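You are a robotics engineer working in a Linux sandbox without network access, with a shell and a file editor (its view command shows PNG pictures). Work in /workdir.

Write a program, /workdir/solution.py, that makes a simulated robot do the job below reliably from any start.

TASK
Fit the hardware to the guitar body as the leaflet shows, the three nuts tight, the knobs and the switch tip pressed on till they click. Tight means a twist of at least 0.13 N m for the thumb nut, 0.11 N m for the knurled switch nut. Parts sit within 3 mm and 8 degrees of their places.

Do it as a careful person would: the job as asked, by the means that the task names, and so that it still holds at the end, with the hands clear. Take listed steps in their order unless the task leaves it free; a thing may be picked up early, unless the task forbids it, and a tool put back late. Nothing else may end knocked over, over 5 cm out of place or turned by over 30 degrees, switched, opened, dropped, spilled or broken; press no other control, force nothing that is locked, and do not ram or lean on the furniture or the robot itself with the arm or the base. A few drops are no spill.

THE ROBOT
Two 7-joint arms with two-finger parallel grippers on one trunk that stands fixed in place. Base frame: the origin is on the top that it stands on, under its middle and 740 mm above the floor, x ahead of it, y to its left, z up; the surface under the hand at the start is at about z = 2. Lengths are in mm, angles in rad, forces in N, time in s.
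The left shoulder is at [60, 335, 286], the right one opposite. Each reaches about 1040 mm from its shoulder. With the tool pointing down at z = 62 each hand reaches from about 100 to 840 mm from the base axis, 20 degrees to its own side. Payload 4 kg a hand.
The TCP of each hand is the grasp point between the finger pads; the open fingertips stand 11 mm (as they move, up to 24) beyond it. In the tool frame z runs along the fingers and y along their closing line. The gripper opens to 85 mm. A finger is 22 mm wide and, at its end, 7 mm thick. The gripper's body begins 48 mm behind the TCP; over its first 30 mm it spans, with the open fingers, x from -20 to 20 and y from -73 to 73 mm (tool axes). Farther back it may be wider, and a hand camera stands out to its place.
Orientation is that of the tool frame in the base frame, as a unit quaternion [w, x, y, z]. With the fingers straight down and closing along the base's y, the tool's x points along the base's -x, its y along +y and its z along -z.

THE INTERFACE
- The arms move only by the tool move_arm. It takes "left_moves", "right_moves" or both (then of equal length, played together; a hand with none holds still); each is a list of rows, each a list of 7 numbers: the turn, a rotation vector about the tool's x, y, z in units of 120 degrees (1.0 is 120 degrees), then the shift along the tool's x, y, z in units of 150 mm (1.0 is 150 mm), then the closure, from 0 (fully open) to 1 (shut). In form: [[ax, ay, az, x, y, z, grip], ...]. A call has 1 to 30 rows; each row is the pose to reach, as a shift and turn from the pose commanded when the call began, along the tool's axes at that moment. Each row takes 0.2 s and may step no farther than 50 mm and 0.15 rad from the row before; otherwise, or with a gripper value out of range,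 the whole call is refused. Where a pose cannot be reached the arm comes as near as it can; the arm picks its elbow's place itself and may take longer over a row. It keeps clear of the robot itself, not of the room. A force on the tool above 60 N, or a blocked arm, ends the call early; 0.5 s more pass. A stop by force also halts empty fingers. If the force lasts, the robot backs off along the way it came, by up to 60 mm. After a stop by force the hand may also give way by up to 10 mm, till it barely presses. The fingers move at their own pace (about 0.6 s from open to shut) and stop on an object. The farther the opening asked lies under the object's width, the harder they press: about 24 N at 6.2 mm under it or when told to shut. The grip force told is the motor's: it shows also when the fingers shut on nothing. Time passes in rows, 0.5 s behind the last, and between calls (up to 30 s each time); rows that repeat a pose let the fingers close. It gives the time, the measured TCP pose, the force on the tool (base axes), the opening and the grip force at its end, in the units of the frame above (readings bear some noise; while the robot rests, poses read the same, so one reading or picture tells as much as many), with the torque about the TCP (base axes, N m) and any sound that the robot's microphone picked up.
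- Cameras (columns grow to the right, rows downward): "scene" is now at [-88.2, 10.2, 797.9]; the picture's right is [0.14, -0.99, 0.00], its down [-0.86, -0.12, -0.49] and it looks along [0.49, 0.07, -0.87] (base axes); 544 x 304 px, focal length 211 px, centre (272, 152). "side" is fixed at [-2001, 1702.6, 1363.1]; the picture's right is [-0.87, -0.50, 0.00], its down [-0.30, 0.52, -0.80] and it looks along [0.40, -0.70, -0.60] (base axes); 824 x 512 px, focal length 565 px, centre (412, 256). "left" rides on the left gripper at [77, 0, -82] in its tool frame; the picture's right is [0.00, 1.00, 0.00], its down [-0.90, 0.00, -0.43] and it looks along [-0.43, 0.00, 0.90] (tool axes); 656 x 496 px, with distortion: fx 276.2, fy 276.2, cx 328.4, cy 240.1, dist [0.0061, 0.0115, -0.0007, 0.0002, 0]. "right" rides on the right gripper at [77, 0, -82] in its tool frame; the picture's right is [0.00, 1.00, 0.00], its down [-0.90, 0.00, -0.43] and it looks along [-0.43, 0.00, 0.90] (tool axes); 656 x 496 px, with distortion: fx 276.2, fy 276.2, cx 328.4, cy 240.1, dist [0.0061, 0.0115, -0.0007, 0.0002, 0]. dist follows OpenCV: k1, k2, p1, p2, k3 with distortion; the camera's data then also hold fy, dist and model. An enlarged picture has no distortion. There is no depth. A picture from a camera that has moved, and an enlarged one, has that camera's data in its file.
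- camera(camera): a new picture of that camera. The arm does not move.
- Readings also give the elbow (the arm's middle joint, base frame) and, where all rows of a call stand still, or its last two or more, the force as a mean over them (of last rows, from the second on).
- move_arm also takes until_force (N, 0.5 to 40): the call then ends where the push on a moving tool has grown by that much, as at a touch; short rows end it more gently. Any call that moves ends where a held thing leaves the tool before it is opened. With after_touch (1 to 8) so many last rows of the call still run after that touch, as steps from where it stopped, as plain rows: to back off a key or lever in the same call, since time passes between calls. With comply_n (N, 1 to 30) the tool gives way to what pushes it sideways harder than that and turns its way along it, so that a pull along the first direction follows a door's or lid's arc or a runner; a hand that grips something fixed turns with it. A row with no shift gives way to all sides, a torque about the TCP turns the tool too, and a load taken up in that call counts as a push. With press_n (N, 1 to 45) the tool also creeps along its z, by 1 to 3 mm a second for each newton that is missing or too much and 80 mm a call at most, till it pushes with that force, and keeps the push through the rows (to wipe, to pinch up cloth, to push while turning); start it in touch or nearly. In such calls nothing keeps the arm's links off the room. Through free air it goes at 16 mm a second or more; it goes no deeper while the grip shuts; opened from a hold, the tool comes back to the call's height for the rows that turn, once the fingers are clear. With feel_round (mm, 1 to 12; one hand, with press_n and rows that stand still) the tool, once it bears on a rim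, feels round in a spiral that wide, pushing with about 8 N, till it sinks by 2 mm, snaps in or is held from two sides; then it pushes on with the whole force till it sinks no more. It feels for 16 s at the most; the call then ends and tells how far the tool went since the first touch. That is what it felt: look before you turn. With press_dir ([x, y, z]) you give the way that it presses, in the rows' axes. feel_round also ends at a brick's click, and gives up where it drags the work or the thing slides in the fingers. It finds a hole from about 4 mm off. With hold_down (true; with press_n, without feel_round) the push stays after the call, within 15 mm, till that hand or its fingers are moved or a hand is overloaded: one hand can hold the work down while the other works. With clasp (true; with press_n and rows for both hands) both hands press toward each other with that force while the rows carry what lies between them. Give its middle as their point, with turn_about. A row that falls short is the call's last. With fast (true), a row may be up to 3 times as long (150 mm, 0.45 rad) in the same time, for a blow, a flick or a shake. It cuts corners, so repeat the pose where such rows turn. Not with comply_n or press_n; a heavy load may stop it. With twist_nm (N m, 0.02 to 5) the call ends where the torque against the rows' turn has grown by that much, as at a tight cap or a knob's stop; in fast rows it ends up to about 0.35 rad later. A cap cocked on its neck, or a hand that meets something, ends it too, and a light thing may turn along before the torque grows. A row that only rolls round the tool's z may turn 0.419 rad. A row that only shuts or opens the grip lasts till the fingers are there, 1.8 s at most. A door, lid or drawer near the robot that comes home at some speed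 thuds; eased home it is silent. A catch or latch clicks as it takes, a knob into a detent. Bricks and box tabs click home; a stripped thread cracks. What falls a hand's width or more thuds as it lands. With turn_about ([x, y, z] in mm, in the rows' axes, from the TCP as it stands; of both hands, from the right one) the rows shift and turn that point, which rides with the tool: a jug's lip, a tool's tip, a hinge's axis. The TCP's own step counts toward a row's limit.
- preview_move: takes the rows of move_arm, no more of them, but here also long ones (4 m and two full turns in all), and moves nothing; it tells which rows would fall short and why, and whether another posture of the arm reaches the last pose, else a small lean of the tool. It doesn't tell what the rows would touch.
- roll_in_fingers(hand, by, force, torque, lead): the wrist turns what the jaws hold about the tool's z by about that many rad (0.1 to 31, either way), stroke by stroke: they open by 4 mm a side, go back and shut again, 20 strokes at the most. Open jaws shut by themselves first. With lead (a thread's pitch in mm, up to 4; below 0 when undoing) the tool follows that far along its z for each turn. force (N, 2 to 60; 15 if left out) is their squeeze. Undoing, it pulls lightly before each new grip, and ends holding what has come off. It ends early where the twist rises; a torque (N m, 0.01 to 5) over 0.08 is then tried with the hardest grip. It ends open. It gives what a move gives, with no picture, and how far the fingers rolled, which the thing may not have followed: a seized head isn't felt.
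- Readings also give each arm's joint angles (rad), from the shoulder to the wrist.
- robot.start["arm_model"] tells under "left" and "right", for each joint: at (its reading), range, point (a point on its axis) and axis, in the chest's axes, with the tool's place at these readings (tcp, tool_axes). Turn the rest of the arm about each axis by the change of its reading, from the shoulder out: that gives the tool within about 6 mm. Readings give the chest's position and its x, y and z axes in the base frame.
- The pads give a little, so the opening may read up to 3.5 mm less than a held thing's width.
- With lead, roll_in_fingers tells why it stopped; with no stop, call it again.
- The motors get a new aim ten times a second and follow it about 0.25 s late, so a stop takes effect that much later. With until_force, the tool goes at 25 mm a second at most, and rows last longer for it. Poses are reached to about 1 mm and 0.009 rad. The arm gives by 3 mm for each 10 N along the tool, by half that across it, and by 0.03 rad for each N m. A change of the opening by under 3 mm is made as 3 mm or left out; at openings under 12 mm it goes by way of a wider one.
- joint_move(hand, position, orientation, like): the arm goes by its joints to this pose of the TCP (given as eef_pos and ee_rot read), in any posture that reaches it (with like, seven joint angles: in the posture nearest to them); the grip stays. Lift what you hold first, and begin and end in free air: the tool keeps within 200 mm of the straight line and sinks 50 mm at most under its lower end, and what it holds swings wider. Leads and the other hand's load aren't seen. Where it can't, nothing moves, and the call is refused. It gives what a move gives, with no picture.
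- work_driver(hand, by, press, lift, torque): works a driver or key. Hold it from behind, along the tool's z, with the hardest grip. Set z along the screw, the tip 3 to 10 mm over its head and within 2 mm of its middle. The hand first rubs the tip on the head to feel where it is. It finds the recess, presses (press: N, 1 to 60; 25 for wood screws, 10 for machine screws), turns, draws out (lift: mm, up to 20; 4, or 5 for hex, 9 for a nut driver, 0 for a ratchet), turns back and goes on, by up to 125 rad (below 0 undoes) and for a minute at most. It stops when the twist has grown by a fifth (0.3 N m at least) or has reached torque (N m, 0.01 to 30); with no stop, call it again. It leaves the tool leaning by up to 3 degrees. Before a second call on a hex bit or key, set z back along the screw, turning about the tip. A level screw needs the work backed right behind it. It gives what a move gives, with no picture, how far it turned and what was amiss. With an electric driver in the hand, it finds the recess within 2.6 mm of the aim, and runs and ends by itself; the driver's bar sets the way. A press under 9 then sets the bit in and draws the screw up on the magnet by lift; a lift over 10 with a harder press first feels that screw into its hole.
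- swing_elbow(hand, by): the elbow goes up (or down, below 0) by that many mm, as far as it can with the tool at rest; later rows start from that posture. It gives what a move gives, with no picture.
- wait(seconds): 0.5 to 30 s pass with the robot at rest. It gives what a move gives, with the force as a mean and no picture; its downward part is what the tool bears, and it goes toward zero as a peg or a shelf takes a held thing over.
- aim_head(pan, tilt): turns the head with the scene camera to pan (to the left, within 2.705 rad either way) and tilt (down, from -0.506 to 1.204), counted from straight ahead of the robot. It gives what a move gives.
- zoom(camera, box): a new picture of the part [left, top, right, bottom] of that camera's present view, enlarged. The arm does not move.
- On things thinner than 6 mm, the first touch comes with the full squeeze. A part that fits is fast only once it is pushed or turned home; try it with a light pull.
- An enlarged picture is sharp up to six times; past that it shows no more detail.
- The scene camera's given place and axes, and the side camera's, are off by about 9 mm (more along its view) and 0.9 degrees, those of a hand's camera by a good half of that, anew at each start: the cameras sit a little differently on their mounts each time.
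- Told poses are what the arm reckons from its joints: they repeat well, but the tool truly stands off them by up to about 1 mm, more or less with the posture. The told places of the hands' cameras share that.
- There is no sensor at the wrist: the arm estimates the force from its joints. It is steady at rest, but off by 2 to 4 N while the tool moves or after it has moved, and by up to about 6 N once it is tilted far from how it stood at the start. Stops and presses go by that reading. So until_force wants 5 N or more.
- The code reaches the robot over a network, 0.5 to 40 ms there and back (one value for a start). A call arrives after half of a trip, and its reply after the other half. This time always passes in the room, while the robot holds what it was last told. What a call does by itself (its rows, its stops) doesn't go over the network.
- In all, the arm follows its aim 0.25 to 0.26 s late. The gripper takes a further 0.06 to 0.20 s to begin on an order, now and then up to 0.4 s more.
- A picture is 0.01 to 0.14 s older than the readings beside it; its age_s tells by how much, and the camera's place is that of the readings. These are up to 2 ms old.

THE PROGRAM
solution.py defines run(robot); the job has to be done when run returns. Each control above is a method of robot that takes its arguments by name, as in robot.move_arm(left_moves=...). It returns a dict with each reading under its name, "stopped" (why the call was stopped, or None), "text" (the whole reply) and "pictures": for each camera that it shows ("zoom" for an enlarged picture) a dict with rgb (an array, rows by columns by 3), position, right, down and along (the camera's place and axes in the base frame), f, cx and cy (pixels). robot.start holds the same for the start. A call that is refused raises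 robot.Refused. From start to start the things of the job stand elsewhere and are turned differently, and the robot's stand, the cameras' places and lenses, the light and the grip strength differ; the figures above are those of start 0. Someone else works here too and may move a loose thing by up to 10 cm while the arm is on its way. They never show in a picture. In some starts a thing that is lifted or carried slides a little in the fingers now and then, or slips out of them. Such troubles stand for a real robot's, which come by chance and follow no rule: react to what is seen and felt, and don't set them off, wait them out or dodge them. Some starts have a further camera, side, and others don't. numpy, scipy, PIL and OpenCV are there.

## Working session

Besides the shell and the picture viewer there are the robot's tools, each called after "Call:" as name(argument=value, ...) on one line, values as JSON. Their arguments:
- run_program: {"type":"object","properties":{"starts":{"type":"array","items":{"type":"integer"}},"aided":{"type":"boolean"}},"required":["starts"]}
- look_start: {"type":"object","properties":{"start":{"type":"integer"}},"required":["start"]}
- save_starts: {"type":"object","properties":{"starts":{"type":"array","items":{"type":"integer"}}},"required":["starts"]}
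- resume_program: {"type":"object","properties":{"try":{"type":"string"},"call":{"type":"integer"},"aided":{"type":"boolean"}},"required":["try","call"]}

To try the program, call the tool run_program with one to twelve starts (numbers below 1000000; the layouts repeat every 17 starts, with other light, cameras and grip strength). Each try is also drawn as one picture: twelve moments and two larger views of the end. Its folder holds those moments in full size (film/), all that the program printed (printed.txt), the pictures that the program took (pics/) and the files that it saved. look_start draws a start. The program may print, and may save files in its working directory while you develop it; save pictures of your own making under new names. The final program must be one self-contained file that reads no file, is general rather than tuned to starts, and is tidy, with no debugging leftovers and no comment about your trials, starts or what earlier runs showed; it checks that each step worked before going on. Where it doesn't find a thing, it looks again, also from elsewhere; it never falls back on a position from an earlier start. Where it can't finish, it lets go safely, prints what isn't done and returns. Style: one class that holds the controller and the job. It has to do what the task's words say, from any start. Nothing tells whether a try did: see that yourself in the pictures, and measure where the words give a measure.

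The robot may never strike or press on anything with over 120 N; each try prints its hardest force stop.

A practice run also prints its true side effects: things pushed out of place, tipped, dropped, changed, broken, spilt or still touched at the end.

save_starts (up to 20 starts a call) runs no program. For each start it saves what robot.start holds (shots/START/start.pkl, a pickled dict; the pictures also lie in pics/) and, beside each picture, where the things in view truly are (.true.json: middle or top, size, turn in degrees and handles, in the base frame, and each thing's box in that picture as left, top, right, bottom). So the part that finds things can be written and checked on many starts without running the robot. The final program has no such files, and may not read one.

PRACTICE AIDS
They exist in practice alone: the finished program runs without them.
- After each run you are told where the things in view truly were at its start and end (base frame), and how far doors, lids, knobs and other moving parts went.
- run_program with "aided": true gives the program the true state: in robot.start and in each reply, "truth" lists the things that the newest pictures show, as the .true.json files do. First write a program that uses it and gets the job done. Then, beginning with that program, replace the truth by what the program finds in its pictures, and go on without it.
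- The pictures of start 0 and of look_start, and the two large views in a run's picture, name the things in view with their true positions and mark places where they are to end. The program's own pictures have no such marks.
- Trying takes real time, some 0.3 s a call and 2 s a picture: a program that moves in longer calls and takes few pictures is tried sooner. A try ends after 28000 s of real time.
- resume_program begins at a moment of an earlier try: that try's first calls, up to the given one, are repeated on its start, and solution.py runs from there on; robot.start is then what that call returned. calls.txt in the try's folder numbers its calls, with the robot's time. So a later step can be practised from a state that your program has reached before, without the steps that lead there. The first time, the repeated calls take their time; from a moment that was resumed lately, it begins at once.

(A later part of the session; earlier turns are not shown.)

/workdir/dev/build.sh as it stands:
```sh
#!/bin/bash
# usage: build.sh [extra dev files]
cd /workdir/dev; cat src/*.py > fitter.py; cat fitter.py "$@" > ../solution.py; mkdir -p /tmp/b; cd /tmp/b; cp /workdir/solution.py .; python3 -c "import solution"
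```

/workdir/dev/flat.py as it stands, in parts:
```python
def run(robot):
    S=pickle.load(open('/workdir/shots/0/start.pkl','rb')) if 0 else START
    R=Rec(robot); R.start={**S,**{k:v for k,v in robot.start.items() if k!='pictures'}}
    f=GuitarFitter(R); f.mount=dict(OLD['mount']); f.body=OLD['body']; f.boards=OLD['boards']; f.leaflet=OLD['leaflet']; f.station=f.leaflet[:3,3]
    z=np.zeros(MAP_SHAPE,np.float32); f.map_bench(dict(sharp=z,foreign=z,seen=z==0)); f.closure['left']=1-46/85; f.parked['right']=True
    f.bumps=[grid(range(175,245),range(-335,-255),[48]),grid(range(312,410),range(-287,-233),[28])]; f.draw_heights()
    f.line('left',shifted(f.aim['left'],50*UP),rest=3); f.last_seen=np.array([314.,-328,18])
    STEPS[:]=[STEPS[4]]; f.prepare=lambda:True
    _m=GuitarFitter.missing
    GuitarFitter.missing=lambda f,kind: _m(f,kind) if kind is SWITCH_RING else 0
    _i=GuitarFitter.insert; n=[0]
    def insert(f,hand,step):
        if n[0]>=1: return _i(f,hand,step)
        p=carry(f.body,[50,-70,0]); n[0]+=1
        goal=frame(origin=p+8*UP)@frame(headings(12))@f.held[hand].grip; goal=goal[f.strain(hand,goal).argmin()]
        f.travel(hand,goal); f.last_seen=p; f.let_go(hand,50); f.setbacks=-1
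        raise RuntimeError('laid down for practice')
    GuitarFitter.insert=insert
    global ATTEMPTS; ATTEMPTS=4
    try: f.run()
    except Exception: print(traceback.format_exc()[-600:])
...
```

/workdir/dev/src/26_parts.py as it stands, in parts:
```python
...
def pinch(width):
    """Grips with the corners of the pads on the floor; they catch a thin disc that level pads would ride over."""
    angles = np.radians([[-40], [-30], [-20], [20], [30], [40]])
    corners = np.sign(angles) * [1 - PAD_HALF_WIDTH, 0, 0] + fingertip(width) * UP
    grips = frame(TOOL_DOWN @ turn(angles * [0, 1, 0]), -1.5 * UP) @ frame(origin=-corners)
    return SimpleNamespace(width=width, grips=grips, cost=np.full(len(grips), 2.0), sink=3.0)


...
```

```bash
cd /workdir/dev; cat ../runs/035_start374/log.txt | cut -c1-260 | head -80; grep -n "move_arm" ../runs/035_start374/calls.txt | cut -c1-200 | sed -n 1,50p
```

```text
attempt [step0] #1 t417.6 cpu3
 plan [step0] #1 t417.6 cpu3
  pic v0 left at [ 390. -263.  226.] tilt17 aimerr [-0.56  0.85 -0.77] q[ 0.8  0.8 -0.5  1.1  0.4  1.1 -0.2]
  pic v1 left at [ 197. -245.  235.] tilt8 aimerr [0.2  0.97 0.37] q[ 1.   0.7 -0.6  1.2  0.4  1.2 -0.2]
  take_stock [[v0 v1] 3] #7 t422.9 cpu4
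   examine [[ 316. -328.    0.] switch ring 16.25] #7 t422.9 cpu5
    pic v2 left at [ 294. -232.  101.] tilt17 aimerr [ 0.54 -0.1  -0.18] q[ 0.9  0.8 -0.5  1.5  0.6  0.6 -0.2]
    pic v3 left at [ 310. -310.  111.] tilt9 aimerr [-0.52  0.11 -0.18] q[ 1.   1.  -0.5  0.9  0.5  1.1 -0.1]
    find_pose [[v2 v3] switch ring [ 316.  -328.    23.5] [0 17.5 25.5] 16.25] = {kind=switch ring pose=<[ 314.33 -327.29   17.11] z[0.02 0.01 1.  ] yaw-0.00> merit=78.576 share=0.768}
    = {kind=switch ring pose=<[ 314.35 -327.28   17.11] z[0. 0. 1.] yaw0.00> merit=78.576 share=0.768}
     examined TRUE [314.0, -328.0, 19.0] yaw-25.0 T0 z[18.0, 20.0] est [ 314.35 -327.28   18.11] switch ring 0.77 z[0. 0. 1.]
  = {part={kind=switch ring pose=<[ 314.35 -327.28   17.11] z[0. 0. 1.] yaw0.00> merit=78.576 share=0.768} hand=left width=34 pose=<[ 314.68 -328.53   41.28] z[ 0.09 -0.33 -0.94] yaw-75.00> gap=6. direct=True cost=4.221}
 pick [{part={kind=switch ring pose=<[ 314.35 -327.28   17.11] z[0. 0. 1.] yaw0.00> merit=78.576 share=0.768} hand=left width=34 pose=<[ 314.68 -328.53   41.28] z[ 0.09 -0.33 -0.94] yaw-75.00> gap=6. direct=True cost=4.221}] #13 t429.2 cpu9
  pic v4 left at [ 315. -329.   71.] tilt20 aimerr [ 0.1  -0.18 -0.13] q[ 0.9  1.  -0.6  1.2  0.7  0.8 -0.3]
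  refit [v4] moved [ 0.01  0.09 -0.3 ] rot [-0.35 -0.15  0.  ] share 0.86
  #18 move_arm left [8.] -> t437.2 [314.7, -329.2, 41.5] F[-0.8, -1.4, 2.9] M[0.37, -0.18, 0.02] w46.3 STOP=None {}
  #20 move_arm left [] -> t440.0 [316.1, -329.1, 45.5] F[-0.6, -0.5, 3.9] M[0.22, -0.25, -0.01] w0.0 STOP=stopped in row 1 (left hand): the held thing left the tool; the commanded pose is now the measu {}
  !! the fingers did not close on it as they should
 !! the fingers did not close on it as they should
attempt [step0] #22 t443.7 cpu9
 plan [step0] #22 t443.7 cpu9
  pic v5 left at [ 391. -275.  229.] tilt21 aimerr [ 0.28 -0.25 -0.46] q[ 0.7  0.8 -0.8  1.1  0.6  1.1 -0.1]
  pic v6 left at [ 198. -273.  224.] tilt17 aimerr [ 0.31  0.24 -0.58] q[ 1.   0.7 -0.7  1.3  0.7  1.  -0.4]
  take_stock [[v5 v6] 3] #28 t449.0 cpu9
   examine [[ 310. -330.    0.] switch ring 16.25] #28 t449.0 cpu11
    pic v7 left at [ 288. -234.  103.] tilt17 aimerr [ 0.18 -0.02  1.09] q[ 0.8  0.8 -0.6  1.5  0.8  0.7 -0.4]
    pic v8 left at [ 305. -313.  110.] tilt8 aimerr [ 0.26 -0.44 -0.68] q[ 1.   1.1 -0.7  0.9  0.6  1.2 -0.1]
    find_pose [[v7 v8] switch ring [ 310.  -330.    23.5] [0 17.5 25.5] 16.25] = {kind=switch ring pose=<[ 310.11 -329.62   16.64] z[0.01 0.01 1.  ] yaw-0.02> merit=89.034 share=0.829}
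    = {kind=switch ring pose=<[ 310.11 -329.6    16.64] z[0. 0. 1.] yaw0.00> merit=89.034 share=0.709}
     examined TRUE [310.0, -331.0, 19.0] yaw-21.0 T0 z[18.0, 20.0] est [ 310.11 -329.6    17.64] switch ring 0.71 z[0. 0. 1.]
  = {part={kind=switch ring pose=<[ 310.11 -329.6    16.64] z[0. 0. 1.] yaw0.00> merit=89.034 share=0.709} hand=left width=34 pose=<[ 310.76 -330.73   40.81] z[ 0.17 -0.3  -0.94] yaw-60.00> gap=6. direct=True cost=5.138}
 pick [{part={kind=switch ring pose=<[ 310.11 -329.6    16.64] z[0. 0. 1.] yaw0.00> merit=89.034 share=0.709} hand=left width=34 pose=<[ 310.76 -330.73   40.81] z[ 0.17 -0.3  -0.94] yaw-60.00> gap=6. direct=True cost=5.138}] #34 t454.9 cpu14
  pic v9 left at [ 311. -330.   71.] tilt20 aimerr [-0.01  0.39  0.06] q[ 1.   1.  -0.5  1.2  0.7  0.8 -0.6]
  refit [v9] moved [ 0.04  0.17 -0.22] rot [-0.27 -0.26 -0.  ] share 0.85
  #39 move_arm left [8.] -> t463.4 [310.7, -330.9, 41.8] F[0.1, -1.2, 1.9] M[0.29, -0.13, 0.1] w46.3 STOP=None {}
  !! the fingers did not close on it as they should
 !! the fingers did not close on it as they should
attempt [step0] #43 t470.4 cpu15
 plan [step0] #43 t470.4 cpu15
  pic v10 left at [ 386. -265.  227.] tilt17 aimerr [-1.08  0.44  0.64] q[ 0.8  0.8 -0.7  1.1  0.6  1.1 -0.3]
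  pic v11 left at [ 193. -247.  235.] tilt8 aimerr [-0.09  0.38  0.73] q[ 1.   0.7 -0.8  1.2  0.6  1.2 -0.3]
  take_stock [[v10 v11] 3] #49 t475.7 cpu15
   examine [[ 320. -326.    0.] switch ring 16.25] #49 t475.7 cpu16
    pic v12 left at [ 274. -239.  101.] tilt17 aimerr [-0.25 -0.36 -0.03] q[ 0.9  0.8 -0.6  1.5  0.7  0.7 -0.7]
    pic v13 left at [ 314. -309.  111.] tilt8 aimerr [ 0.04 -0.1   0.13] q[ 0.9  1.1 -0.7  0.9  0.6  1.2 -0.1]
    find_pose [[v12 v13] switch ring [ 320.  -326.    23.5] [0 17.5 25.5] 16.25] = {kind=switch ring pose=<[ 318.69 -325.34   16.62] z[0.02 0.02 1.  ] yaw120.19> merit=83.394 share=0.794}
    = {kind=switch ring pose=<[ 318.71 -325.32   16.62] z[0. 0. 1.] yaw0.00> merit=83.394 share=0.674}
     examined TRUE [319.0, -326.0, 19.0] yaw-24.0 T0 z[18.0, 20.0] est [ 318.71 -325.32   17.62] switch ring 0.67 z[0. 0. 1.]
  = {part={kind=switch ring pose=<[ 318.71 -325.32   16.62] z[0. 0. 1.] yaw0.00> merit=83.394 share=0.674} hand=right width=34 pose=<[ 317.79 -324.4    40.79] z[-0.24  0.24 -0.94] yaw-45.00> gap=6. direct=True cost=6.163}
 pick [{part={kind=switch ring pose=<[ 318.71 -325.32   16.62] z[0. 0. 1.] yaw0.00> merit=83.394 share=0.674} hand=right width=34 pose=<[ 317.79 -324.4    40.79] z[-0.24  0.24 -0.94] yaw-45.00> gap=6. direct=True cost=6.163}] #55 t481.4 cpu20
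  #58 joint_move left [left [204.848 766.533 340.] [0. 0.811 0.585 -0.] [-1.25 0.38 0 1.25 0 1.5 0]] -> t498.6 [205.3, 766.5, 339.3] F[2.1, -0.7, 1.2] M[0.14, 0.1, 0.07] w84.7 STOP=None {}
  unwind [left 1.25] = None
  pic v14 right at [ 317. -324.   71.] tilt20 aimerr [-1.28  0.48 -0.1 ] q[-0.4  0.5 -0.3  2.2 -0.1  0.7 -0.5]
  refit [v14] moved [ 0.2  -0.17  0.23] rot [0.05 0.05 0.  ] share 0.85
  #64 move_arm right [8.] -> t508.1 [319.4, -325.1, 48.7] F[0.5, 1.0, 1.0] M[-0.05, 0.01, -0.01] w46.1 STOP=stopped in row 4 (right hand): the force on the tool changed by as much as was asked; the comma {}
  !! the fingers met something on the way to it
 !! the fingers met something on the way to it
attempt [step0] #65 t509.2 cpu21
 plan [step0] #65 t509.2 cpu21
  pic v15 right at [ 341. -281.  267.] tilt17 aimerr [-1.51 -0.46  0.12] q[-0.1  0.2 -0.3  1.8  0.   1.4 -0.9]
  pic v16 right at [ 296. -353.  247.] tilt24 aimerr [0.51 0.37 0.56] q[-0.3  0.2  0.1  2.  -0.2  1.4 -2. ]
  take_stock [[v15 v16] 3] #71 t518.2 cpu21
   examine [[ 320. -326.    0.] switch ring 16.25] #71 t518.2 cpu22
    pic v17 right at [ 338. -237.  117.] tilt17 aimerr [-0.13 -0.39 -0.26] q[ 0.2  0.5 -0.1  2.  -0.   1.  -2.3]
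    pic v18 right at [ 367. -344.  106.] tilt0 aimerr [-0.02 -0.44 -0.44] q[-0.1  0.3 -0.1  2.2  0.   0.6 -2.1]
    find_pose [[v17 v18] switch ring [ 320.  -326.    23.5] [0 17.5 25.5] 16.25] = {kind=switch ring pose=<[ 319.23 -325.49   17.28] z[-0.05  0.02  1.  ] yaw-60.33> merit=89.575 share=0.807}
    = {kind=switch ring pose=<[ 319.19 -325.47   17.27] z[0. 0. 1.] yaw0.00> merit=89.575 share=0.567}
     examined TRUE [319.0, -326.0, 19.0] yaw-24.0 T0 z[18.0, 20.0] est [ 319.19 -325.47   18.27] switch ring 0.57 z[0. 0. 1.]
  = {part={kind=switch ring pose=<[ 319.19 -325.47   17.27] z[0. 0. 1.] yaw0.00> merit=89.575 share=0.567} hand=left width=34 pose=<[ 319.19 -326.76   41.45] z[-0.   -0.34 -0.94] yaw-90.00> gap=6. direct=True cost=6.817}
 pick [{part={kind=switch ring pose=<[ 319.19 -325.47   17.27] z[0. 0. 1.] yaw0.00> merit=89.575 share=0.567} hand=left width=34 pose=<[ 319.19 -326.76   41.45] z[-0.   -0.34 -0.94] yaw-90.00> gap=6. direct=True cost=6.817}] #77 t525.1 cpu27
  unwind [right -1.25] = None
  pic v19 left at [ 318. -327.   72.] tilt20 aimerr [-0.84 -0.29  0.82] q[ 0.8  1.1 -0.7  1.2  0.6  0.8  0.1]
  refit [v19] moved [-0.62  0.13 -0.41] rot [-0.43 -0.06 -0.  ] share 0.85
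  #84 move_arm left [8.] -> t551.0 [318.7, -326.5, 41.7] F[-0.1, 0.1, 1.3] M[0.04, -0.19, -0.04] w46.1 STOP=None {}
  #87 move_arm left [14.] -> t555.1 [319.1, -326.9, 55.5] F[-1.7, 1.5, -0.2] M[-0.33, -0.37, -0.03] w31.2 STOP=None {}
   width 31.2 inhand <[-9.49 -0.   22.27] z[ 0.34 -0.   -0.94] yaw-90.00>
 !! laid down for practice
withdraw [] #92 t564.3 cpu28
 #95 joint_move left [left [204.848 766.533 340.] [0. 0.811 0.585 -0.] [-1.25 0.38 0 1.25 0 1.5 0]] -> t574.5 [205.2, 765.7, 340.3] F[1.8, -0.7, 0.9] M[0.04, 0.16, -0.11] w49.9 STOP=None {}
 unwind [left 1.25] = None
1:1 7.4 s move_arm
2:2 13.9 s move_arm
3:3 15.4 s move_arm
7:7 25.6 s move_arm
8:8 31.2 s move_arm
12:12 33.9 s move_arm
14:14 35.9 s move_arm
15:15 40.9 s move_arm
19:19 49.9 s move_arm
23:23 52.5 s move_arm
25:25 54.6 s move_arm
26:26 55.9 s move_arm
27:27 60.8 s move_arm
35:35 75.3 s move_arm
38:38 77.8 s move_arm
41:41 83.8 s move_arm
43:43 90.9 s move_arm
44:44 95.4 s move_arm
48:48 104.9 s move_arm
49:49 107.6 s move_arm
51:51 110.8 s move_arm
53:53 114.6 s move_arm
57:57 124.8 s move_arm
60:60 131.7 s move_arm
61:61 138.2 s move_arm
62:62 143.3 s move_arm
65:65 146.9 s move_arm
67:67 153.7 s move_arm
68:68 154.6 s move_arm
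72:72 165.0 s move_arm
73:73 169.9 s move_arm
75:75 173.1 s move_arm
78:78 179.9 s move_arm
79:79 181.2 s move_arm
81:81 189.0 s move_arm
82:82 193.1 s move_arm
84:84 199.0 s move_arm
87:87 201.6 s move_arm
90:90 208.4 s move_arm
91:91 211.5 s move_arm
94:94 232.3 s move_arm
97:97 235.2 s move_arm
99:99 246.3 s move_arm
100:100 247.6 s move_arm
102:102 254.2 s move_arm
103:103 254.9 s move_arm
106:106 257.3 s move_arm
109:109 265.9 s move_arm
112:112 268.3 s move_arm
115:115 271.0 s move_arm
```

```bash
cd /workdir/dev; python3 - <<'E'
p='src/26_parts.py'; s=open(p).read()
s=s.replace("np.radians([[-40], [-30], [-20], [20], [30], [40]])","np.radians([[-40], [-30], [30], [40]])")
open(p,'w').write(s)
E
grep -n "def fingertip" -A6 src/*.py; sed -i 's/if n\[0\]>=1: return/if n[0]>=3: return/; s/ATTEMPTS=4/ATTEMPTS=5/' flat.py; export OMP_NUM_THREADS=1 OPENBLAS_NUM_THREADS=1; ./build.sh logged.py flat.py
```

```text
src/20_util.py:78:def fingertip(opening):
src/20_util.py-79-    """How far the fingertips stand beyond the TCP at this opening."""
src/20_util.py-80-    return np.sqrt(57.5 ** 2 - (opening / 2 - 5.7) ** 2) - 32.7
src/20_util.py-81-
src/20_util.py-82-
src/20_util.py-83-def finger_points(width, gap):
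src/20_util.py-84-    """Points in the tool frame on fingers that close to a width from a gap on each side."""
```

Call:
resume_program(try="028_start374", call=189, aided=true)

```text
start 374: the program ran to its end; ended at 762 s after 212 calls; force stops 0; side effects: none; picture: runs/036_start374/film.png
truly, at the start (base frame, mm): guitar body middle [365.0, 7.0, 37.0], turned -90.0 degrees; humbucker middle [565.0, -281.0, 13.0], turned 40.0 degrees; pickup ring middle [361.0, -260.0, 22.0], turned -179.0 degrees; humbucker middle [208.0, -295.0, 26.0], turned 55.0 degrees; pickup ring middle [446.0, -422.0, 15.0], turned 22.0 degrees; bridge post middle [362.0, 259.0, 20.0], turned -51.0 degrees; bridge middle [164.0, 357.0, 7.0], turned -163.0 degrees; tailpiece middle [282.0, 469.0, 7.0], turned 136.0 degrees; switch ring middle [483.0, -279.0, 27.0], turned -90.0 degrees; black volume knob middle [293.0, 346.0, 27.0], turned -16.0 degrees; cream tone knob middle [565.0, 312.0, 9.0], turned 156.0 degrees; black volume knob middle [413.0, 245.0, 10.0], turned 122.0 degrees; cream tone knob middle [253.0, 335.0, 27.0], turned 21.0 degrees; switch tip middle [452.0, -235.0, 6.0], turned 78.0 degrees; knob board middle [375.0, 335.0, 9.0], turned -90.0 degrees; guitar leaflet middle [634.0, 10.0, 133.0], turned -90.0 degrees
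truly, at the end (base frame, mm): guitar body middle [364.0, 6.0, 37.0], turned -90.0 degrees; humbucker middle [565.0, -281.0, 13.0], turned 40.0 degrees; pickup ring middle [361.0, -260.0, 22.0], turned -179.0 degrees; humbucker middle [208.0, -295.0, 26.0], turned 55.0 degrees; pickup ring middle [446.0, -422.0, 15.0], turned 22.0 degrees; bridge middle [164.0, 357.0, 7.0], turned -163.0 degrees; tailpiece middle [282.0, 469.0, 7.0], turned 136.0 degrees; switch ring middle [457.0, -112.0, 47.0], turned 42.0 degrees; thumb nut middle [155.0, 195.0, 6.0], turned -21.0 degrees; black volume knob middle [293.0, 346.0, 27.0], turned -16.0 degrees; thumb nut middle [182.0, 128.0, 6.0], turned -76.0 degrees; black volume knob middle [413.0, 245.0, 10.0], turned 122.0 degrees; cream tone knob middle [253.0, 335.0, 27.0], turned 21.0 degrees; knurled switch nut middle [216.0, -409.0, 4.0], turned -21.0 degrees; switch tip middle [452.0, -235.0, 6.0], turned 78.0 degrees; valve shield middle [287.0, 616.0, 56.0], turned -90.0 degrees
switch ring: laid down for practice
switch ring: laid down for practice
switch ring: the fingers did not close on it as they should
switch ring: laid down for practice
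All parts are fitted.
```

```bash
cd /workdir/dev; grep -E "move_arm|!!|examined|refit|width|^ pick" ../runs/036_start374/log.txt | cut -c1-260 | head -80
```

```text
     examined TRUE [314.0, -328.0, 19.0] yaw-25.0 T0 z[18.0, 20.0] est [ 314.39 -327.33   18.1 ] switch ring 0.76 z[0. 0. 1.]
  = {part={kind=switch ring pose=<[ 314.39 -327.33   17.1 ] z[0. 0. 1.] yaw0.00> merit=76.688 share=0.757} hand=right width=34 pose=<[ 317.57 -327.33   41.11] z[-0.5   0.   -0.87] yaw0.00> gap=6. direct=True cost=5.333}
 pick [{part={kind=switch ring pose=<[ 314.39 -327.33   17.1 ] z[0. 0. 1.] yaw0.00> merit=76.688 share=0.757} hand=right width=34 pose=<[ 317.57 -327.33   41.11] z[-0.5   0.   -0.87] yaw0.00> gap=6. direct=True cost=5.333}] #13 t429.3 cpu8
  refit [v4] moved [ 0.22 -0.51 -0.24] rot [ 0.21 -0.01 -0.  ] share 0.84
  #20 move_arm right [8.] -> t453.2 [317.6, -327.5, 42.2] F[2.6, 0.1, 5.2] M[0.11, 0.03, -0.08] w46.1 STOP=None {}
  #23 move_arm right [14.] -> t457.0 [317.9, -328.1, 55.5] F[1.4, -0.1, -1.4] M[0.05, 0.2, -0.21] w31.7 STOP=None {}
   width 31.7 inhand <[ 9.25 -0.   22.38] z[-0.5   0.   -0.87] yaw-0.00>
 !! laid down for practice
     examined nothing for switch ring at [296. -24.   0.]
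     examined nothing for switch ring at [ 356. -292.    0.]
     examined nothing for switch ring at [254.  66.   0.]
     examined TRUE [295.0, -26.0, 47.0] yaw35.0 T0 z[46.0, 48.0] est [293.65 -24.53  46.26] switch ring 0.77 z[0. 0. 1.]
  = {part={kind=switch ring pose=<[293.65 -24.53  45.26] z[0. 0. 1.] yaw0.00> merit=84.4 share=0.77} hand=right width=34 pose=<[295.24 -21.78  69.27] z[-0.25 -0.43 -0.87] yaw60.00> gap=6. direct=True cost=5.342}
 pick [{part={kind=switch ring pose=<[293.65 -24.53  45.26] z[0. 0. 1.] yaw0.00> merit=84.4 share=0.77} hand=right width=34 pose=<[295.24 -21.78  69.27] z[-0.25 -0.43 -0.87] yaw60.00> gap=6. direct=True cost=5.342}] #105 t597.9 cpu38
  refit [v29] moved [ 0.55 -1.57 -0.15] rot [ 0.09  0.13 -0.  ] share 0.83
  #113 move_arm right [8.] -> t625.8 [295.6, -22.4, 70.3] F[1.6, -0.2, 1.7] M[0.21, 0.16, -0.01] w46.3 STOP=None {}
  #116 move_arm right [14.] -> t629.6 [295.9, -22.4, 84.0] F[1.1, -1.2, -0.8] M[0.09, 0.22, -0.21] w31.2 STOP=None {}
   width 31.2 inhand <[ 9.25  0.   22.38] z[-0.5   0.   -0.87] yaw63.43>
 !! laid down for practice
     examined TRUE [295.0, -26.0, 47.0] yaw36.0 T0 z[46.0, 48.0] est [295.04 -24.9   46.6 ] switch ring 0.80 z[0. 0. 1.]
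  = {part={kind=switch ring pose=<[295.04 -24.9   45.6 ] z[0. 0. 1.] yaw0.00> merit=93.504 share=0.801} hand=right width=34 pose=<[297.29 -22.65  69.6 ] z[-0.35 -0.35 -0.87] yaw45.00> gap=6. direct=True cost=5.042}
 pick [{part={kind=switch ring pose=<[295.04 -24.9   45.6 ] z[0. 0. 1.] yaw0.00> merit=93.504 share=0.801} hand=right width=34 pose=<[297.29 -22.65  69.6 ] z[-0.35 -0.35 -0.87] yaw45.00> gap=6. direct=True cost=5.042}] #133 t647.1 cpu45
  refit [v34] moved [-0.2  -0.1  -0.37] rot [ 0.24  0.08 -0.  ] share 0.84
  #138 move_arm right [8.] -> t657.9 [296.5, -23.0, 70.7] F[1.4, -0.2, 1.6] M[0.42, 0.01, -0.26] w46.1 STOP=None {}
  #140 move_arm right [] -> t661.2 [297.0, -21.4, 74.3] F[2.0, -1.4, 3.0] M[0.27, 0.14, -0.31] w0.0 STOP=stopped in row 1 (right hand): the held thing left the tool; the commanded pose is now the meas {}
  !! the fingers did not close on it as they should
 !! the fingers did not close on it as they should
     examined TRUE [296.0, -28.0, 47.0] yaw29.0 T0 z[46.0, 48.0] est [295.51 -27.12  46.25] switch ring 0.65 z[0. 0. 1.]
  = {part={kind=switch ring pose=<[295.51 -27.12  45.25] z[0. 0. 1.] yaw0.00> merit=85.431 share=0.647} hand=right width=34 pose=<[297.76 -24.88  69.26] z[-0.35 -0.35 -0.87] yaw45.00> gap=6. direct=True cost=6.268}
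 pick [{part={kind=switch ring pose=<[295.51 -27.12  45.25] z[0. 0. 1.] yaw0.00> merit=85.431 share=0.647} hand=right width=34 pose=<[297.76 -24.88  69.26] z[-0.35 -0.35 -0.87] yaw45.00> gap=6. direct=True cost=6.268}] #154 t677.9 cpu51
  refit [v39] moved [ 0.22 -0.4  -0.24] rot [ 0.17  0.12 -0.  ] share 0.85
  #159 move_arm right [8.] -> t688.4 [297.6, -24.7, 70.4] F[1.6, 0.1, 2.8] M[0.23, -0.08, -0.11] w46.3 STOP=None {}
  #162 move_arm right [14.] -> t692.8 [297.0, -24.5, 84.7] F[1.4, -0.1, -1.3] M[0.0, 0.12, -0.07] w31.7 STOP=None {}
   width 31.7 inhand <[ 9.25 -0.   22.38] z[-0.5   0.   -0.87] yaw49.11>
 !! laid down for practice
     examined TRUE [295.0, -26.0, 47.0] yaw28.0 T0 z[46.0, 48.0] est [294.78 -24.97  46.36] switch ring 0.68 z[0. 0. 1.]
  = {part={kind=switch ring pose=<[294.78 -24.97  45.36] z[0. 0. 1.] yaw0.00> merit=90.965 share=0.679} hand=right width=34 pose=<[297.03 -22.73  69.37] z[-0.35 -0.35 -0.87] yaw45.00> gap=6. direct=True cost=5.042}
 pick [{part={kind=switch ring pose=<[294.78 -24.97  45.36] z[0. 0. 1.] yaw0.00> merit=90.965 share=0.679} hand=right width=34 pose=<[297.03 -22.73  69.37] z[-0.35 -0.35 -0.87] yaw45.00> gap=6. direct=True cost=5.042}] #179 t712.0 cpu58
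  refit [v44] moved [-0.2  -0.26 -0.12] rot [ 0.15  0.14 -0.  ] share 0.85
  #184 move_arm right [8.] -> t723.2 [297.4, -22.3, 70.4] F[2.5, -0.3, 3.4] M[0.19, 0.29, -0.19] w46.3 STOP=None {}
  #187 move_arm right [14.] -> t727.2 [297.5, -23.0, 83.9] F[2.4, 0.2, 0.0] M[0.13, 0.36, -0.27] w31.7 STOP=None {}
   width 31.7 inhand <[ 9.25 -0.   22.38] z[-0.5   0.   -0.87] yaw49.11>
   refit [v47] moved [-0.5   0.26  2.27] rot [-0.21  0.95  0.04] share 0.73
   refit [v47] moved [0.28 0.29 0.11] rot [-0.23  0.57  0.05] share 0.75
   refit [v47] moved [ 1.14  0.29 -2.17] rot [-0.22  0.53  0.05] share 0.75
   refit [v47] moved [ 3.51  0.29 -5.5 ] rot [-0.2   4.25  0.04] share 0.75
   refit [v47] moved [-1.04  0.28  2.02] rot [-0.22  0.62  0.05] share 0.74
  #200 move_arm right [8.] -> t741.5 [458.7, -107.1, 72.0] F[0.7, -0.4, 2.5] M[0.29, 0.04, 0.02] w31.7 STOP=None {}
  refit [v48 v49] moved [ 0.15 -0.46  0.09] rot [ 0.05 -0.84  0.  ] share 0.75
  refit [v48 v49] moved [ 0.15 -0.46 -2.9 ] rot [ 0.04 -0.94 -0.  ] share 0.76
  refit [v48 v49] moved [ 0.14 -0.44 -5.84] rot [-0.2  -1.56 -0.  ] share 0.76
  refit [v48 v49] moved [ 0.12 -0.42 -8.76] rot [-0.38 -1.65  0.04] share 0.76
```

```bash
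cd /workdir/dev; export OMP_NUM_THREADS=1 OPENBLAS_NUM_THREADS=1; ./build.sh; rm -rf src_037; cp -r src src_037; cp ../solution.py sol_037.py; tail -5 ../solution.py; grep -c "" ../solution.py; grep -nE "truth|pickle|open\(" ../solution.py; awk 'length>120' ../solution.py | wc -l
```

```text
            print("In place, but not known to be tight or to have clicked: " + ", ".join(self.unsure))


def run(robot):
    GuitarFitter(robot).run()
1917
0
```

Call:
run_program(starts=[510,511,512,513,514,515,516,517,518,519,520,521])

```text
start 510: the simulator could not run this start; take another

start 511: the simulator could not run this start; take another

start 512: the simulator could not run this start; take another

start 513: the program ran to its end; ended at 2563 s after 890 calls; force stops 0; side effects: none; picture: runs/037_start513/film.png
truly, at the start (base frame, mm): guitar body middle [365.0, 107.0, 37.0], turned -90.0 degrees; humbucker middle [149.0, -103.0, 13.0], turned -43.0 degrees; pickup ring middle [341.0, -285.0, 20.0], turned -2.0 degrees; humbucker middle [230.0, -297.0, 24.0], turned -170.0 degrees; pickup ring middle [531.0, -287.0, 13.0], turned 129.0 degrees; bridge post middle [417.0, 511.0, 20.0], turned -78.0 degrees; bridge middle [219.0, 348.0, 7.0], turned 97.0 degrees; tailpiece middle [413.0, 384.0, 25.0], turned -5.0 degrees; switch ring middle [487.0, -177.0, 27.0], turned -93.0 degrees; cream tone knob middle [404.0, 472.0, 27.0], turned 25.0 degrees; thumb nut middle [326.0, 372.0, 24.0], turned -48.0 degrees; black volume knob middle [251.0, 522.0, 9.0], turned 142.0 degrees; cream tone knob middle [353.0, 524.0, 9.0], turned 178.0 degrees; knurled switch nut middle [455.0, -337.0, 4.0], turned 179.0 degrees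; switch tip middle [389.0, -322.0, 6.0], turned 55.0 degrees; knob board middle [375.0, 435.0, 9.0], turned -90.0 degrees
truly, at the end (base frame, mm): guitar body middle [364.0, 106.0, 37.0], turned -90.0 degrees; humbucker middle [365.0, 124.0, 45.0], turned -90.0 degrees; pickup ring middle [365.0, 123.0, 50.0], turned 90.0 degrees; humbucker middle [365.0, 26.0, 45.0], turned -90.0 degrees; pickup ring middle [365.0, 26.0, 50.0], turned -90.0 degrees; bridge post middle [328.0, 167.0, 48.0], turned -172.0 degrees; bridge middle [365.0, 167.0, 61.0], turned 90.0 degrees; tailpiece middle [365.0, 213.0, 53.0], turned -90.0 degrees; switch ring middle [457.0, -12.0, 47.0], turned -68.0 degrees; black volume knob middle [273.0, 166.0, 57.0], turned 81.0 degrees; cream tone knob middle [235.0, 198.0, 57.0], turned -22.0 degrees; thumb nut middle [324.0, 214.0, 66.0], turned -110.0 degrees; black volume knob middle [279.0, 226.0, 57.0], turned 14.0 degrees; cream tone knob middle [257.0, 264.0, 57.0], turned 69.0 degrees; valve shield middle [287.0, 716.0, 56.0], turned -90.0 degrees; pilot jewel middle [241.0, 702.0, 38.0], turned -90.0 degrees
humbucker: it is no longer where it was
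All parts are fitted.

start 514: the program ran to its end; ended at 3665 s after 1422 calls; force stops 0; side effects: none; picture: runs/037_start514/film.png
truly, at the start (base frame, mm): guitar body middle [350.0, 51.0, 37.0], turned -91.0 degrees; humbucker middle [262.0, -270.0, 31.0], turned -22.0 degrees; pickup ring middle [537.0, -388.0, 14.0], turned -34.0 degrees; humbucker middle [376.0, -252.0, 31.0], turned 103.0 degrees; pickup ring middle [259.0, -401.0, 4.0], turned -18.0 degrees; bridge post middle [569.0, 368.0, 16.0], turned -100.0 degrees; bridge middle [256.0, 331.0, 25.0], turned 39.0 degrees; tailpiece middle [186.0, 491.0, 7.0], turned 79.0 degrees; switch ring middle [504.0, -241.0, 27.0], turned -90.0 degrees; thumb nut middle [318.0, 466.0, 6.0], turned 169.0 degrees; black volume knob middle [170.0, 291.0, 9.0], turned 146.0 degrees; cream tone knob middle [449.0, 499.0, 9.0], turned 167.0 degrees; thumb nut middle [404.0, 346.0, 24.0], turned -131.0 degrees; black volume knob middle [548.0, 450.0, 9.0], turned 25.0 degrees; cream tone knob middle [150.0, 153.0, 9.0], turned -17.0 degrees; knurled switch nut middle [372.0, -387.0, 4.0], turned 81.0 degrees
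truly, at the end (base frame, mm): guitar body middle [350.0, 51.0, 37.0], turned -91.0 degrees; humbucker middle [351.0, 68.0, 45.0], turned 89.0 degrees; pickup ring middle [351.0, 68.0, 50.0], turned -91.0 degrees; humbucker middle [350.0, -30.0, 45.0], turned 90.0 degrees; pickup ring middle [350.0, -31.0, 50.0], turned 90.0 degrees; bridge post middle [388.0, 112.0, 48.0], turned -164.0 degrees; bridge middle [350.0, 113.0, 58.0], turned 89.0 degrees; tailpiece middle [352.0, 158.0, 53.0], turned 89.0 degrees; thumb nut middle [393.0, 158.0, 66.0], turned 42.0 degrees; black volume knob middle [266.0, 171.0, 57.0], turned -133.0 degrees; cream tone knob middle [244.0, 209.0, 57.0], turned 119.0 degrees; thumb nut middle [311.0, 159.0, 66.0], turned 173.0 degrees; black volume knob middle [259.0, 111.0, 57.0], turned 76.0 degrees; cream tone knob middle [221.0, 144.0, 57.0], turned 23.0 degrees; valve shield middle [287.0, 666.0, 56.0], turned -90.0 degrees; pilot jewel middle [241.0, 652.0, 38.0], turned -90.0 degrees
humbucker: it slipped out of the fingers
bridge post: it is no longer where it was
bridge: it does not sit on its place
bridge: it does not sit on its place
bridge: it does not sit on its place
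bridge: it does not sit on its place
bridge: it does not sit on its place
knurled switch nut: it is not home yet
All parts are fitted.

start 515: the simulator could not run this start; take another

start 516: the simulator could not run this start; take another

start 517: the simulator could not run this start; take another

start 518: the program ran to its end; ended at 2565 s after 886 calls; force stops 0; side effects: none; picture: runs/037_start518/film.png
truly, at the start (base frame, mm): guitar body middle [283.0, -11.0, 37.0], turned -1.0 degrees; humbucker middle [575.0, -358.0, 13.0], turned 177.0 degrees; pickup ring middle [414.0, -438.0, 4.0], turned 129.0 degrees; humbucker middle [287.0, -433.0, 13.0], turned 104.0 degrees; pickup ring middle [233.0, -223.0, 17.0], turned 58.0 degrees; bridge post middle [259.0, 185.0, 18.0], turned -25.0 degrees; bridge middle [507.0, 211.0, 9.0], turned 172.0 degrees; tailpiece middle [502.0, 457.0, 10.0], turned -6.0 degrees; switch ring middle [483.0, -279.0, 27.0], turned -90.0 degrees; black volume knob middle [360.0, 444.0, 9.0], turned 40.0 degrees; cream tone knob middle [435.0, 266.0, 9.0], turned -92.0 degrees; thumb nut middle [312.0, 213.0, 8.0], turned -54.0 degrees; cream tone knob middle [359.0, 218.0, 11.0], turned -84.0 degrees; knurled switch nut middle [393.0, -339.0, 22.0], turned 21.0 degrees; switch tip middle [331.0, -235.0, 6.0], turned -86.0 degrees; pickup board middle [375.0, -315.0, 16.0], turned -90.0 degrees
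truly, at the end (base frame, mm): guitar body middle [284.0, -10.0, 37.0], turned -1.0 degrees; humbucker middle [267.0, -9.0, 45.0], turned 179.0 degrees; pickup ring middle [267.0, -9.0, 50.0], turned 179.0 degrees; humbucker middle [364.0, -11.0, 45.0], turned 179.0 degrees; pickup ring middle [365.0, -12.0, 50.0], turned -1.0 degrees; bridge post middle [222.0, -46.0, 48.0], turned -66.0 degrees; bridge middle [222.0, -10.0, 61.0], turned -1.0 degrees; tailpiece middle [177.0, -8.0, 53.0], turned 179.0 degrees; switch ring middle [403.0, 81.0, 47.0], turned -46.0 degrees; black volume knob middle [223.0, -101.0, 57.0], turned 52.0 degrees; cream tone knob middle [125.0, -116.0, 57.0], turned -76.0 degrees; thumb nut middle [176.0, -49.0, 66.0], turned -59.0 degrees; black volume knob middle [163.0, -94.0, 57.0], turned -59.0 degrees; cream tone knob middle [190.0, -139.0, 57.0], turned -141.0 degrees; knurled switch nut middle [404.0, 80.0, 52.0], turned 59.0 degrees; switch tip middle [404.0, 80.0, 68.0], turned -133.0 degrees
switch tip: it is not home yet
All parts are fitted.

start 519: the program ran to its end; ended at 2875 s after 1044 calls; force stops 0; side effects: none; picture: runs/037_start519/film.png
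truly, at the start (base frame, mm): guitar body middle [364.0, 7.0, 37.0], turned -90.0 degrees; humbucker middle [253.0, -332.0, 31.0], turned 3.0 degrees; pickup ring middle [319.0, -239.0, 17.0], turned -88.0 degrees; bridge post middle [434.0, 243.0, 16.0], turned 95.0 degrees; humbucker middle [587.0, -338.0, 13.0], turned -156.0 degrees; pickup ring middle [419.0, -427.0, 14.0], turned -7.0 degrees; bridge post middle [292.0, 253.0, 9.0], turned 173.0 degrees; bridge middle [354.0, 458.0, 7.0], turned -94.0 degrees; tailpiece middle [482.0, 379.0, 25.0], turned 15.0 degrees; switch ring middle [474.0, -281.0, 27.0], turned -89.0 degrees; thumb nut middle [340.0, 317.0, 24.0], turned 25.0 degrees; black volume knob middle [355.0, 270.0, 27.0], turned 91.0 degrees; cream tone knob middle [146.0, 427.0, 11.0], turned 58.0 degrees; thumb nut middle [427.0, 342.0, 24.0], turned 96.0 degrees; black volume knob middle [326.0, 399.0, 27.0], turned -31.0 degrees; switch tip middle [330.0, -429.0, 6.0], turned -76.0 degrees
truly, at the end (base frame, mm): guitar body middle [365.0, 7.0, 37.0], turned -90.0 degrees; humbucker middle [365.0, -74.0, 45.0], turned 91.0 degrees; pickup ring middle [366.0, -74.0, 50.0], turned -89.0 degrees; bridge post middle [328.0, 68.0, 48.0], turned 124.0 degrees; humbucker middle [365.0, 24.0, 45.0], turned -90.0 degrees; pickup ring middle [365.0, 23.0, 50.0], turned 90.0 degrees; bridge post middle [402.0, 68.0, 48.0], turned -147.0 degrees; bridge middle [365.0, 68.0, 61.0], turned -90.0 degrees; tailpiece middle [365.0, 114.0, 53.0], turned 90.0 degrees; switch ring middle [457.0, -111.0, 47.0], turned -59.0 degrees; thumb nut middle [406.0, 114.0, 66.0], turned -20.0 degrees; black volume knob middle [273.0, 66.0, 57.0], turned 88.0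 degrees; cream tone knob middle [257.0, 164.0, 57.0], turned 98.0 degrees; thumb nut middle [324.0, 114.0, 66.0], turned 33.0 degrees; black volume knob middle [279.0, 126.0, 57.0], turned -91.0 degrees; cream tone knob middle [235.0, 98.0, 57.0], turned 149.0 degrees
All parts are fitted.

start 520: the program ran to its end; ended at 2524 s after 892 calls; force stops 0; side effects: none; picture: runs/037_start520/film.png
truly, at the start (base frame, mm): guitar body middle [357.0, -90.0, 37.0], turned -93.0 degrees; humbucker middle [326.0, -332.0, 20.0], turned 89.0 degrees; pickup ring middle [155.0, -385.0, 4.0], turned 173.0 degrees; bridge post middle [368.0, 375.0, 16.0], turned 65.0 degrees; humbucker middle [431.0, -417.0, 31.0], turned 72.0 degrees; pickup ring middle [455.0, -525.0, 22.0], turned -155.0 degrees; bridge post middle [375.0, 334.0, 16.0], turned -25.0 degrees; bridge middle [567.0, 223.0, 7.0], turned -31.0 degrees; tailpiece middle [433.0, 349.0, 17.0], turned 3.0 degrees; switch ring middle [550.0, -431.0, 27.0], turned -98.0 degrees; thumb nut middle [477.0, 240.0, 24.0], turned -16.0 degrees; black volume knob middle [155.0, 286.0, 9.0], turned -57.0 degrees; cream tone knob middle [308.0, 153.0, 11.0], turned 173.0 degrees; thumb nut middle [259.0, 345.0, 6.0], turned -83.0 degrees; black volume knob middle [206.0, 221.0, 9.0], turned -18.0 degrees; cream tone knob middle [194.0, 331.0, 9.0], turned 177.0 degrees
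truly, at the end (base frame, mm): guitar body middle [357.0, -90.0, 37.0], turned -93.0 degrees; humbucker middle [353.0, -170.0, 45.0], turned 87.0 degrees; pickup ring middle [353.0, -170.0, 50.0], turned 87.0 degrees; bridge post middle [324.0, -27.0, 48.0], turned -4.0 degrees; humbucker middle [359.0, -73.0, 45.0], turned 87.0 degrees; pickup ring middle [359.0, -73.0, 50.0], turned -93.0 degrees; bridge post middle [398.0, -31.0, 48.0], turned -177.0 degrees; bridge middle [362.0, -29.0, 61.0], turned -94.0 degrees; tailpiece middle [364.0, 17.0, 53.0], turned 87.0 degrees; switch ring middle [443.0, -214.0, 47.0], turned -11.0 degrees; thumb nut middle [323.0, 19.0, 66.0], turned -53.0 degrees; black volume knob middle [279.0, 34.0, 57.0], turned 38.0 degrees; cream tone knob middle [259.0, 73.0, 57.0], turned -172.0 degrees; thumb nut middle [405.0, 15.0, 66.0], turned -86.0 degrees; black volume knob middle [269.0, -25.0, 57.0], turned 34.0 degrees; cream tone knob middle [233.0, 9.0, 57.0], turned 151.0 degrees
All parts are fitted.

start 521: the simulator could not run this start; take another
```

```bash
ls -la --time-style=full-iso /workdir/runs | tail -14; for d in /workdir/runs/037*; do echo $d; ls -la --time-style=full-iso $d | awk '{print $6,$7,$9}' | tr '\n' ';'; echo; done; nproc; free -g; df -h /workdir /tmp
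```

```text
drwxr-xr-x   4 agent agent 4096 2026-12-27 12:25:31.633679229 +0000 035_start374
drwxr-xr-x   4 agent agent 4096 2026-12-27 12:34:20.285679229 +0000 036_start374
drwxr-xr-x   4 agent agent 4096 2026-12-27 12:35:23.925679229 +0000 037_start510
drwxr-xr-x   4 agent agent 4096 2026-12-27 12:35:29.153679229 +0000 037_start511
drwxr-xr-x   4 agent agent 4096 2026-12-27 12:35:25.285679229 +0000 037_start512
drwxr-xr-x   4 agent agent 4096 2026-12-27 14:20:14.209679229 +0000 037_start513
drwxr-xr-x   4 agent agent 4096 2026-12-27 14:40:19.933679229 +0000 037_start514
drwxr-xr-x   4 agent agent 4096 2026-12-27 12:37:36.077679229 +0000 037_start515
drwxr-xr-x   4 agent agent 4096 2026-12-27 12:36:34.837679229 +0000 037_start516
drwxr-xr-x   4 agent agent 4096 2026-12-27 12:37:37.033679229 +0000 037_start517
drwxr-xr-x   4 agent agent 4096 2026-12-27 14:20:50.609679229 +0000 037_start518
drwxr-xr-x   4 agent agent 4096 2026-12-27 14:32:05.913679229 +0000 037_start519
drwxr-xr-x   4 agent agent 4096 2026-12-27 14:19:56.017679229 +0000 037_start520
drwxr-xr-x   4 agent agent 4096 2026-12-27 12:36:28.485679229 +0000 037_start521
/workdir/runs/037_start510
  ;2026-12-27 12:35:23.925679229 .;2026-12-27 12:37:39.201679229 ..;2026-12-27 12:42:38.301679229 .link;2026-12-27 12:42:38.297385039 pics;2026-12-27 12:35:23.791899077 printed.txt;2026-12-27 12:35:23.068646558 solution.py;
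/workdir/runs/037_start511
  ;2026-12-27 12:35:29.153679229 .;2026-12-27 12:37:39.201679229 ..;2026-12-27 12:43:01.705679229 .link;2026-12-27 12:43:01.345522203 pics;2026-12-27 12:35:29.050365685 printed.txt;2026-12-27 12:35:28.345679229 solution.py;
/workdir/runs/037_start512
  ;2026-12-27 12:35:25.285679229 .;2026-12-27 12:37:39.201679229 ..;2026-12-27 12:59:08.089679229 .link;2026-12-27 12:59:07.985679229 pics;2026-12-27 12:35:25.133782775 printed.txt;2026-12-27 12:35:24.440273597 solution.py;
/workdir/runs/037_start513
  ;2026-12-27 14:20:14.209679229 .;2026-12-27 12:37:39.201679229 ..;1970-01-01 00:00:00.000000000 calls.txt;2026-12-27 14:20:13.585679229 film;1970-01-01 00:00:00.000000000 film.png;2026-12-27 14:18:53.057679229 pics;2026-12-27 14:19:04.261679229 printed.txt;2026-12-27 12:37:38.397679229 solution.py;
/workdir/runs/037_start514
  ;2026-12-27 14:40:19.933679229 .;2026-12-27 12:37:39.201679229 ..;1970-01-01 00:00:00.000000000 calls.txt;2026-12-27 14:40:19.169679229 film;1970-01-01 00:00:00.000000000 film.png;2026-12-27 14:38:38.501679229 pics;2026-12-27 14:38:49.097679229 printed.txt;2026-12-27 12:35:29.643804691 solution.py;
/workdir/runs/037_start515
  ;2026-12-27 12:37:36.077679229 .;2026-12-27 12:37:39.201679229 ..;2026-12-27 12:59:04.821679229 .link;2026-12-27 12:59:04.801679229 pics;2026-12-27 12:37:35.920209443 printed.txt;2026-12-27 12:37:35.253162172 solution.py;
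/workdir/runs/037_start516
  ;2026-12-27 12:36:34.837679229 .;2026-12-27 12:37:39.201679229 ..;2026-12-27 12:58:40.557679229 .link;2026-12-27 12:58:40.549679229 pics;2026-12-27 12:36:34.717679229 printed.txt;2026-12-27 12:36:33.980203159 solution.py;
/workdir/runs/037_start517
  ;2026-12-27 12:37:37.033679229 .;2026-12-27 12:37:39.201679229 ..;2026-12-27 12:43:05.581679229 .link;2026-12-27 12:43:05.441679229 pics;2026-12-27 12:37:36.837679229 printed.txt;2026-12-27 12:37:36.145968829 solution.py;
/workdir/runs/037_start518
  ;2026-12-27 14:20:50.609679229 .;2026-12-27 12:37:39.201679229 ..;1970-01-01 00:00:00.000000000 calls.txt;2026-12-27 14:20:50.105679229 film;1970-01-01 00:00:00.000000000 film.png;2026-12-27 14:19:18.005679229 pics;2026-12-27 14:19:28.405679229 printed.txt;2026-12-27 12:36:27.170219998 solution.py;
/workdir/runs/037_start519
  ;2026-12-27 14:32:05.913679229 .;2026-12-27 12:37:39.201679229 ..;1970-01-01 00:00:00.000000000 calls.txt;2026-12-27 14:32:05.349679229 film;1970-01-01 00:00:00.000000000 film.png;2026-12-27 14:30:26.781679229 pics;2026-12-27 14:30:36.625679229 printed.txt;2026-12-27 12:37:39.213808814 solution.py;
/workdir/runs/037_start520
  ;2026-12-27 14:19:56.017679229 .;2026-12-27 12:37:39.201679229 ..;1970-01-01 00:00:00.000000000 calls.txt;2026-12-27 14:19:55.521679229 film;1970-01-01 00:00:00.000000000 film.png;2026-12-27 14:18:40.037679229 pics;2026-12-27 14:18:49.833679229 printed.txt;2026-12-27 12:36:34.508614342 solution.py;
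/workdir/runs/037_start521
  ;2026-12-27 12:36:28.485679229 .;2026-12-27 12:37:39.201679229 ..;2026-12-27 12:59:08.305679229 .link;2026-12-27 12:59:08.121679229 pics;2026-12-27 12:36:28.404626941 printed.txt;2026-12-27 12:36:27.668764889 solution.py;
2
               total        used        free      shared  buff/cache   available
Mem:               3           0           3           0           0           3
Swap:              0           0           0
Filesystem      Size  Used Avail Use% Mounted on
/dev/vda        252G  7.3G   74G   9% /
/dev/vda        252G  7.3G   74G   9% /
```

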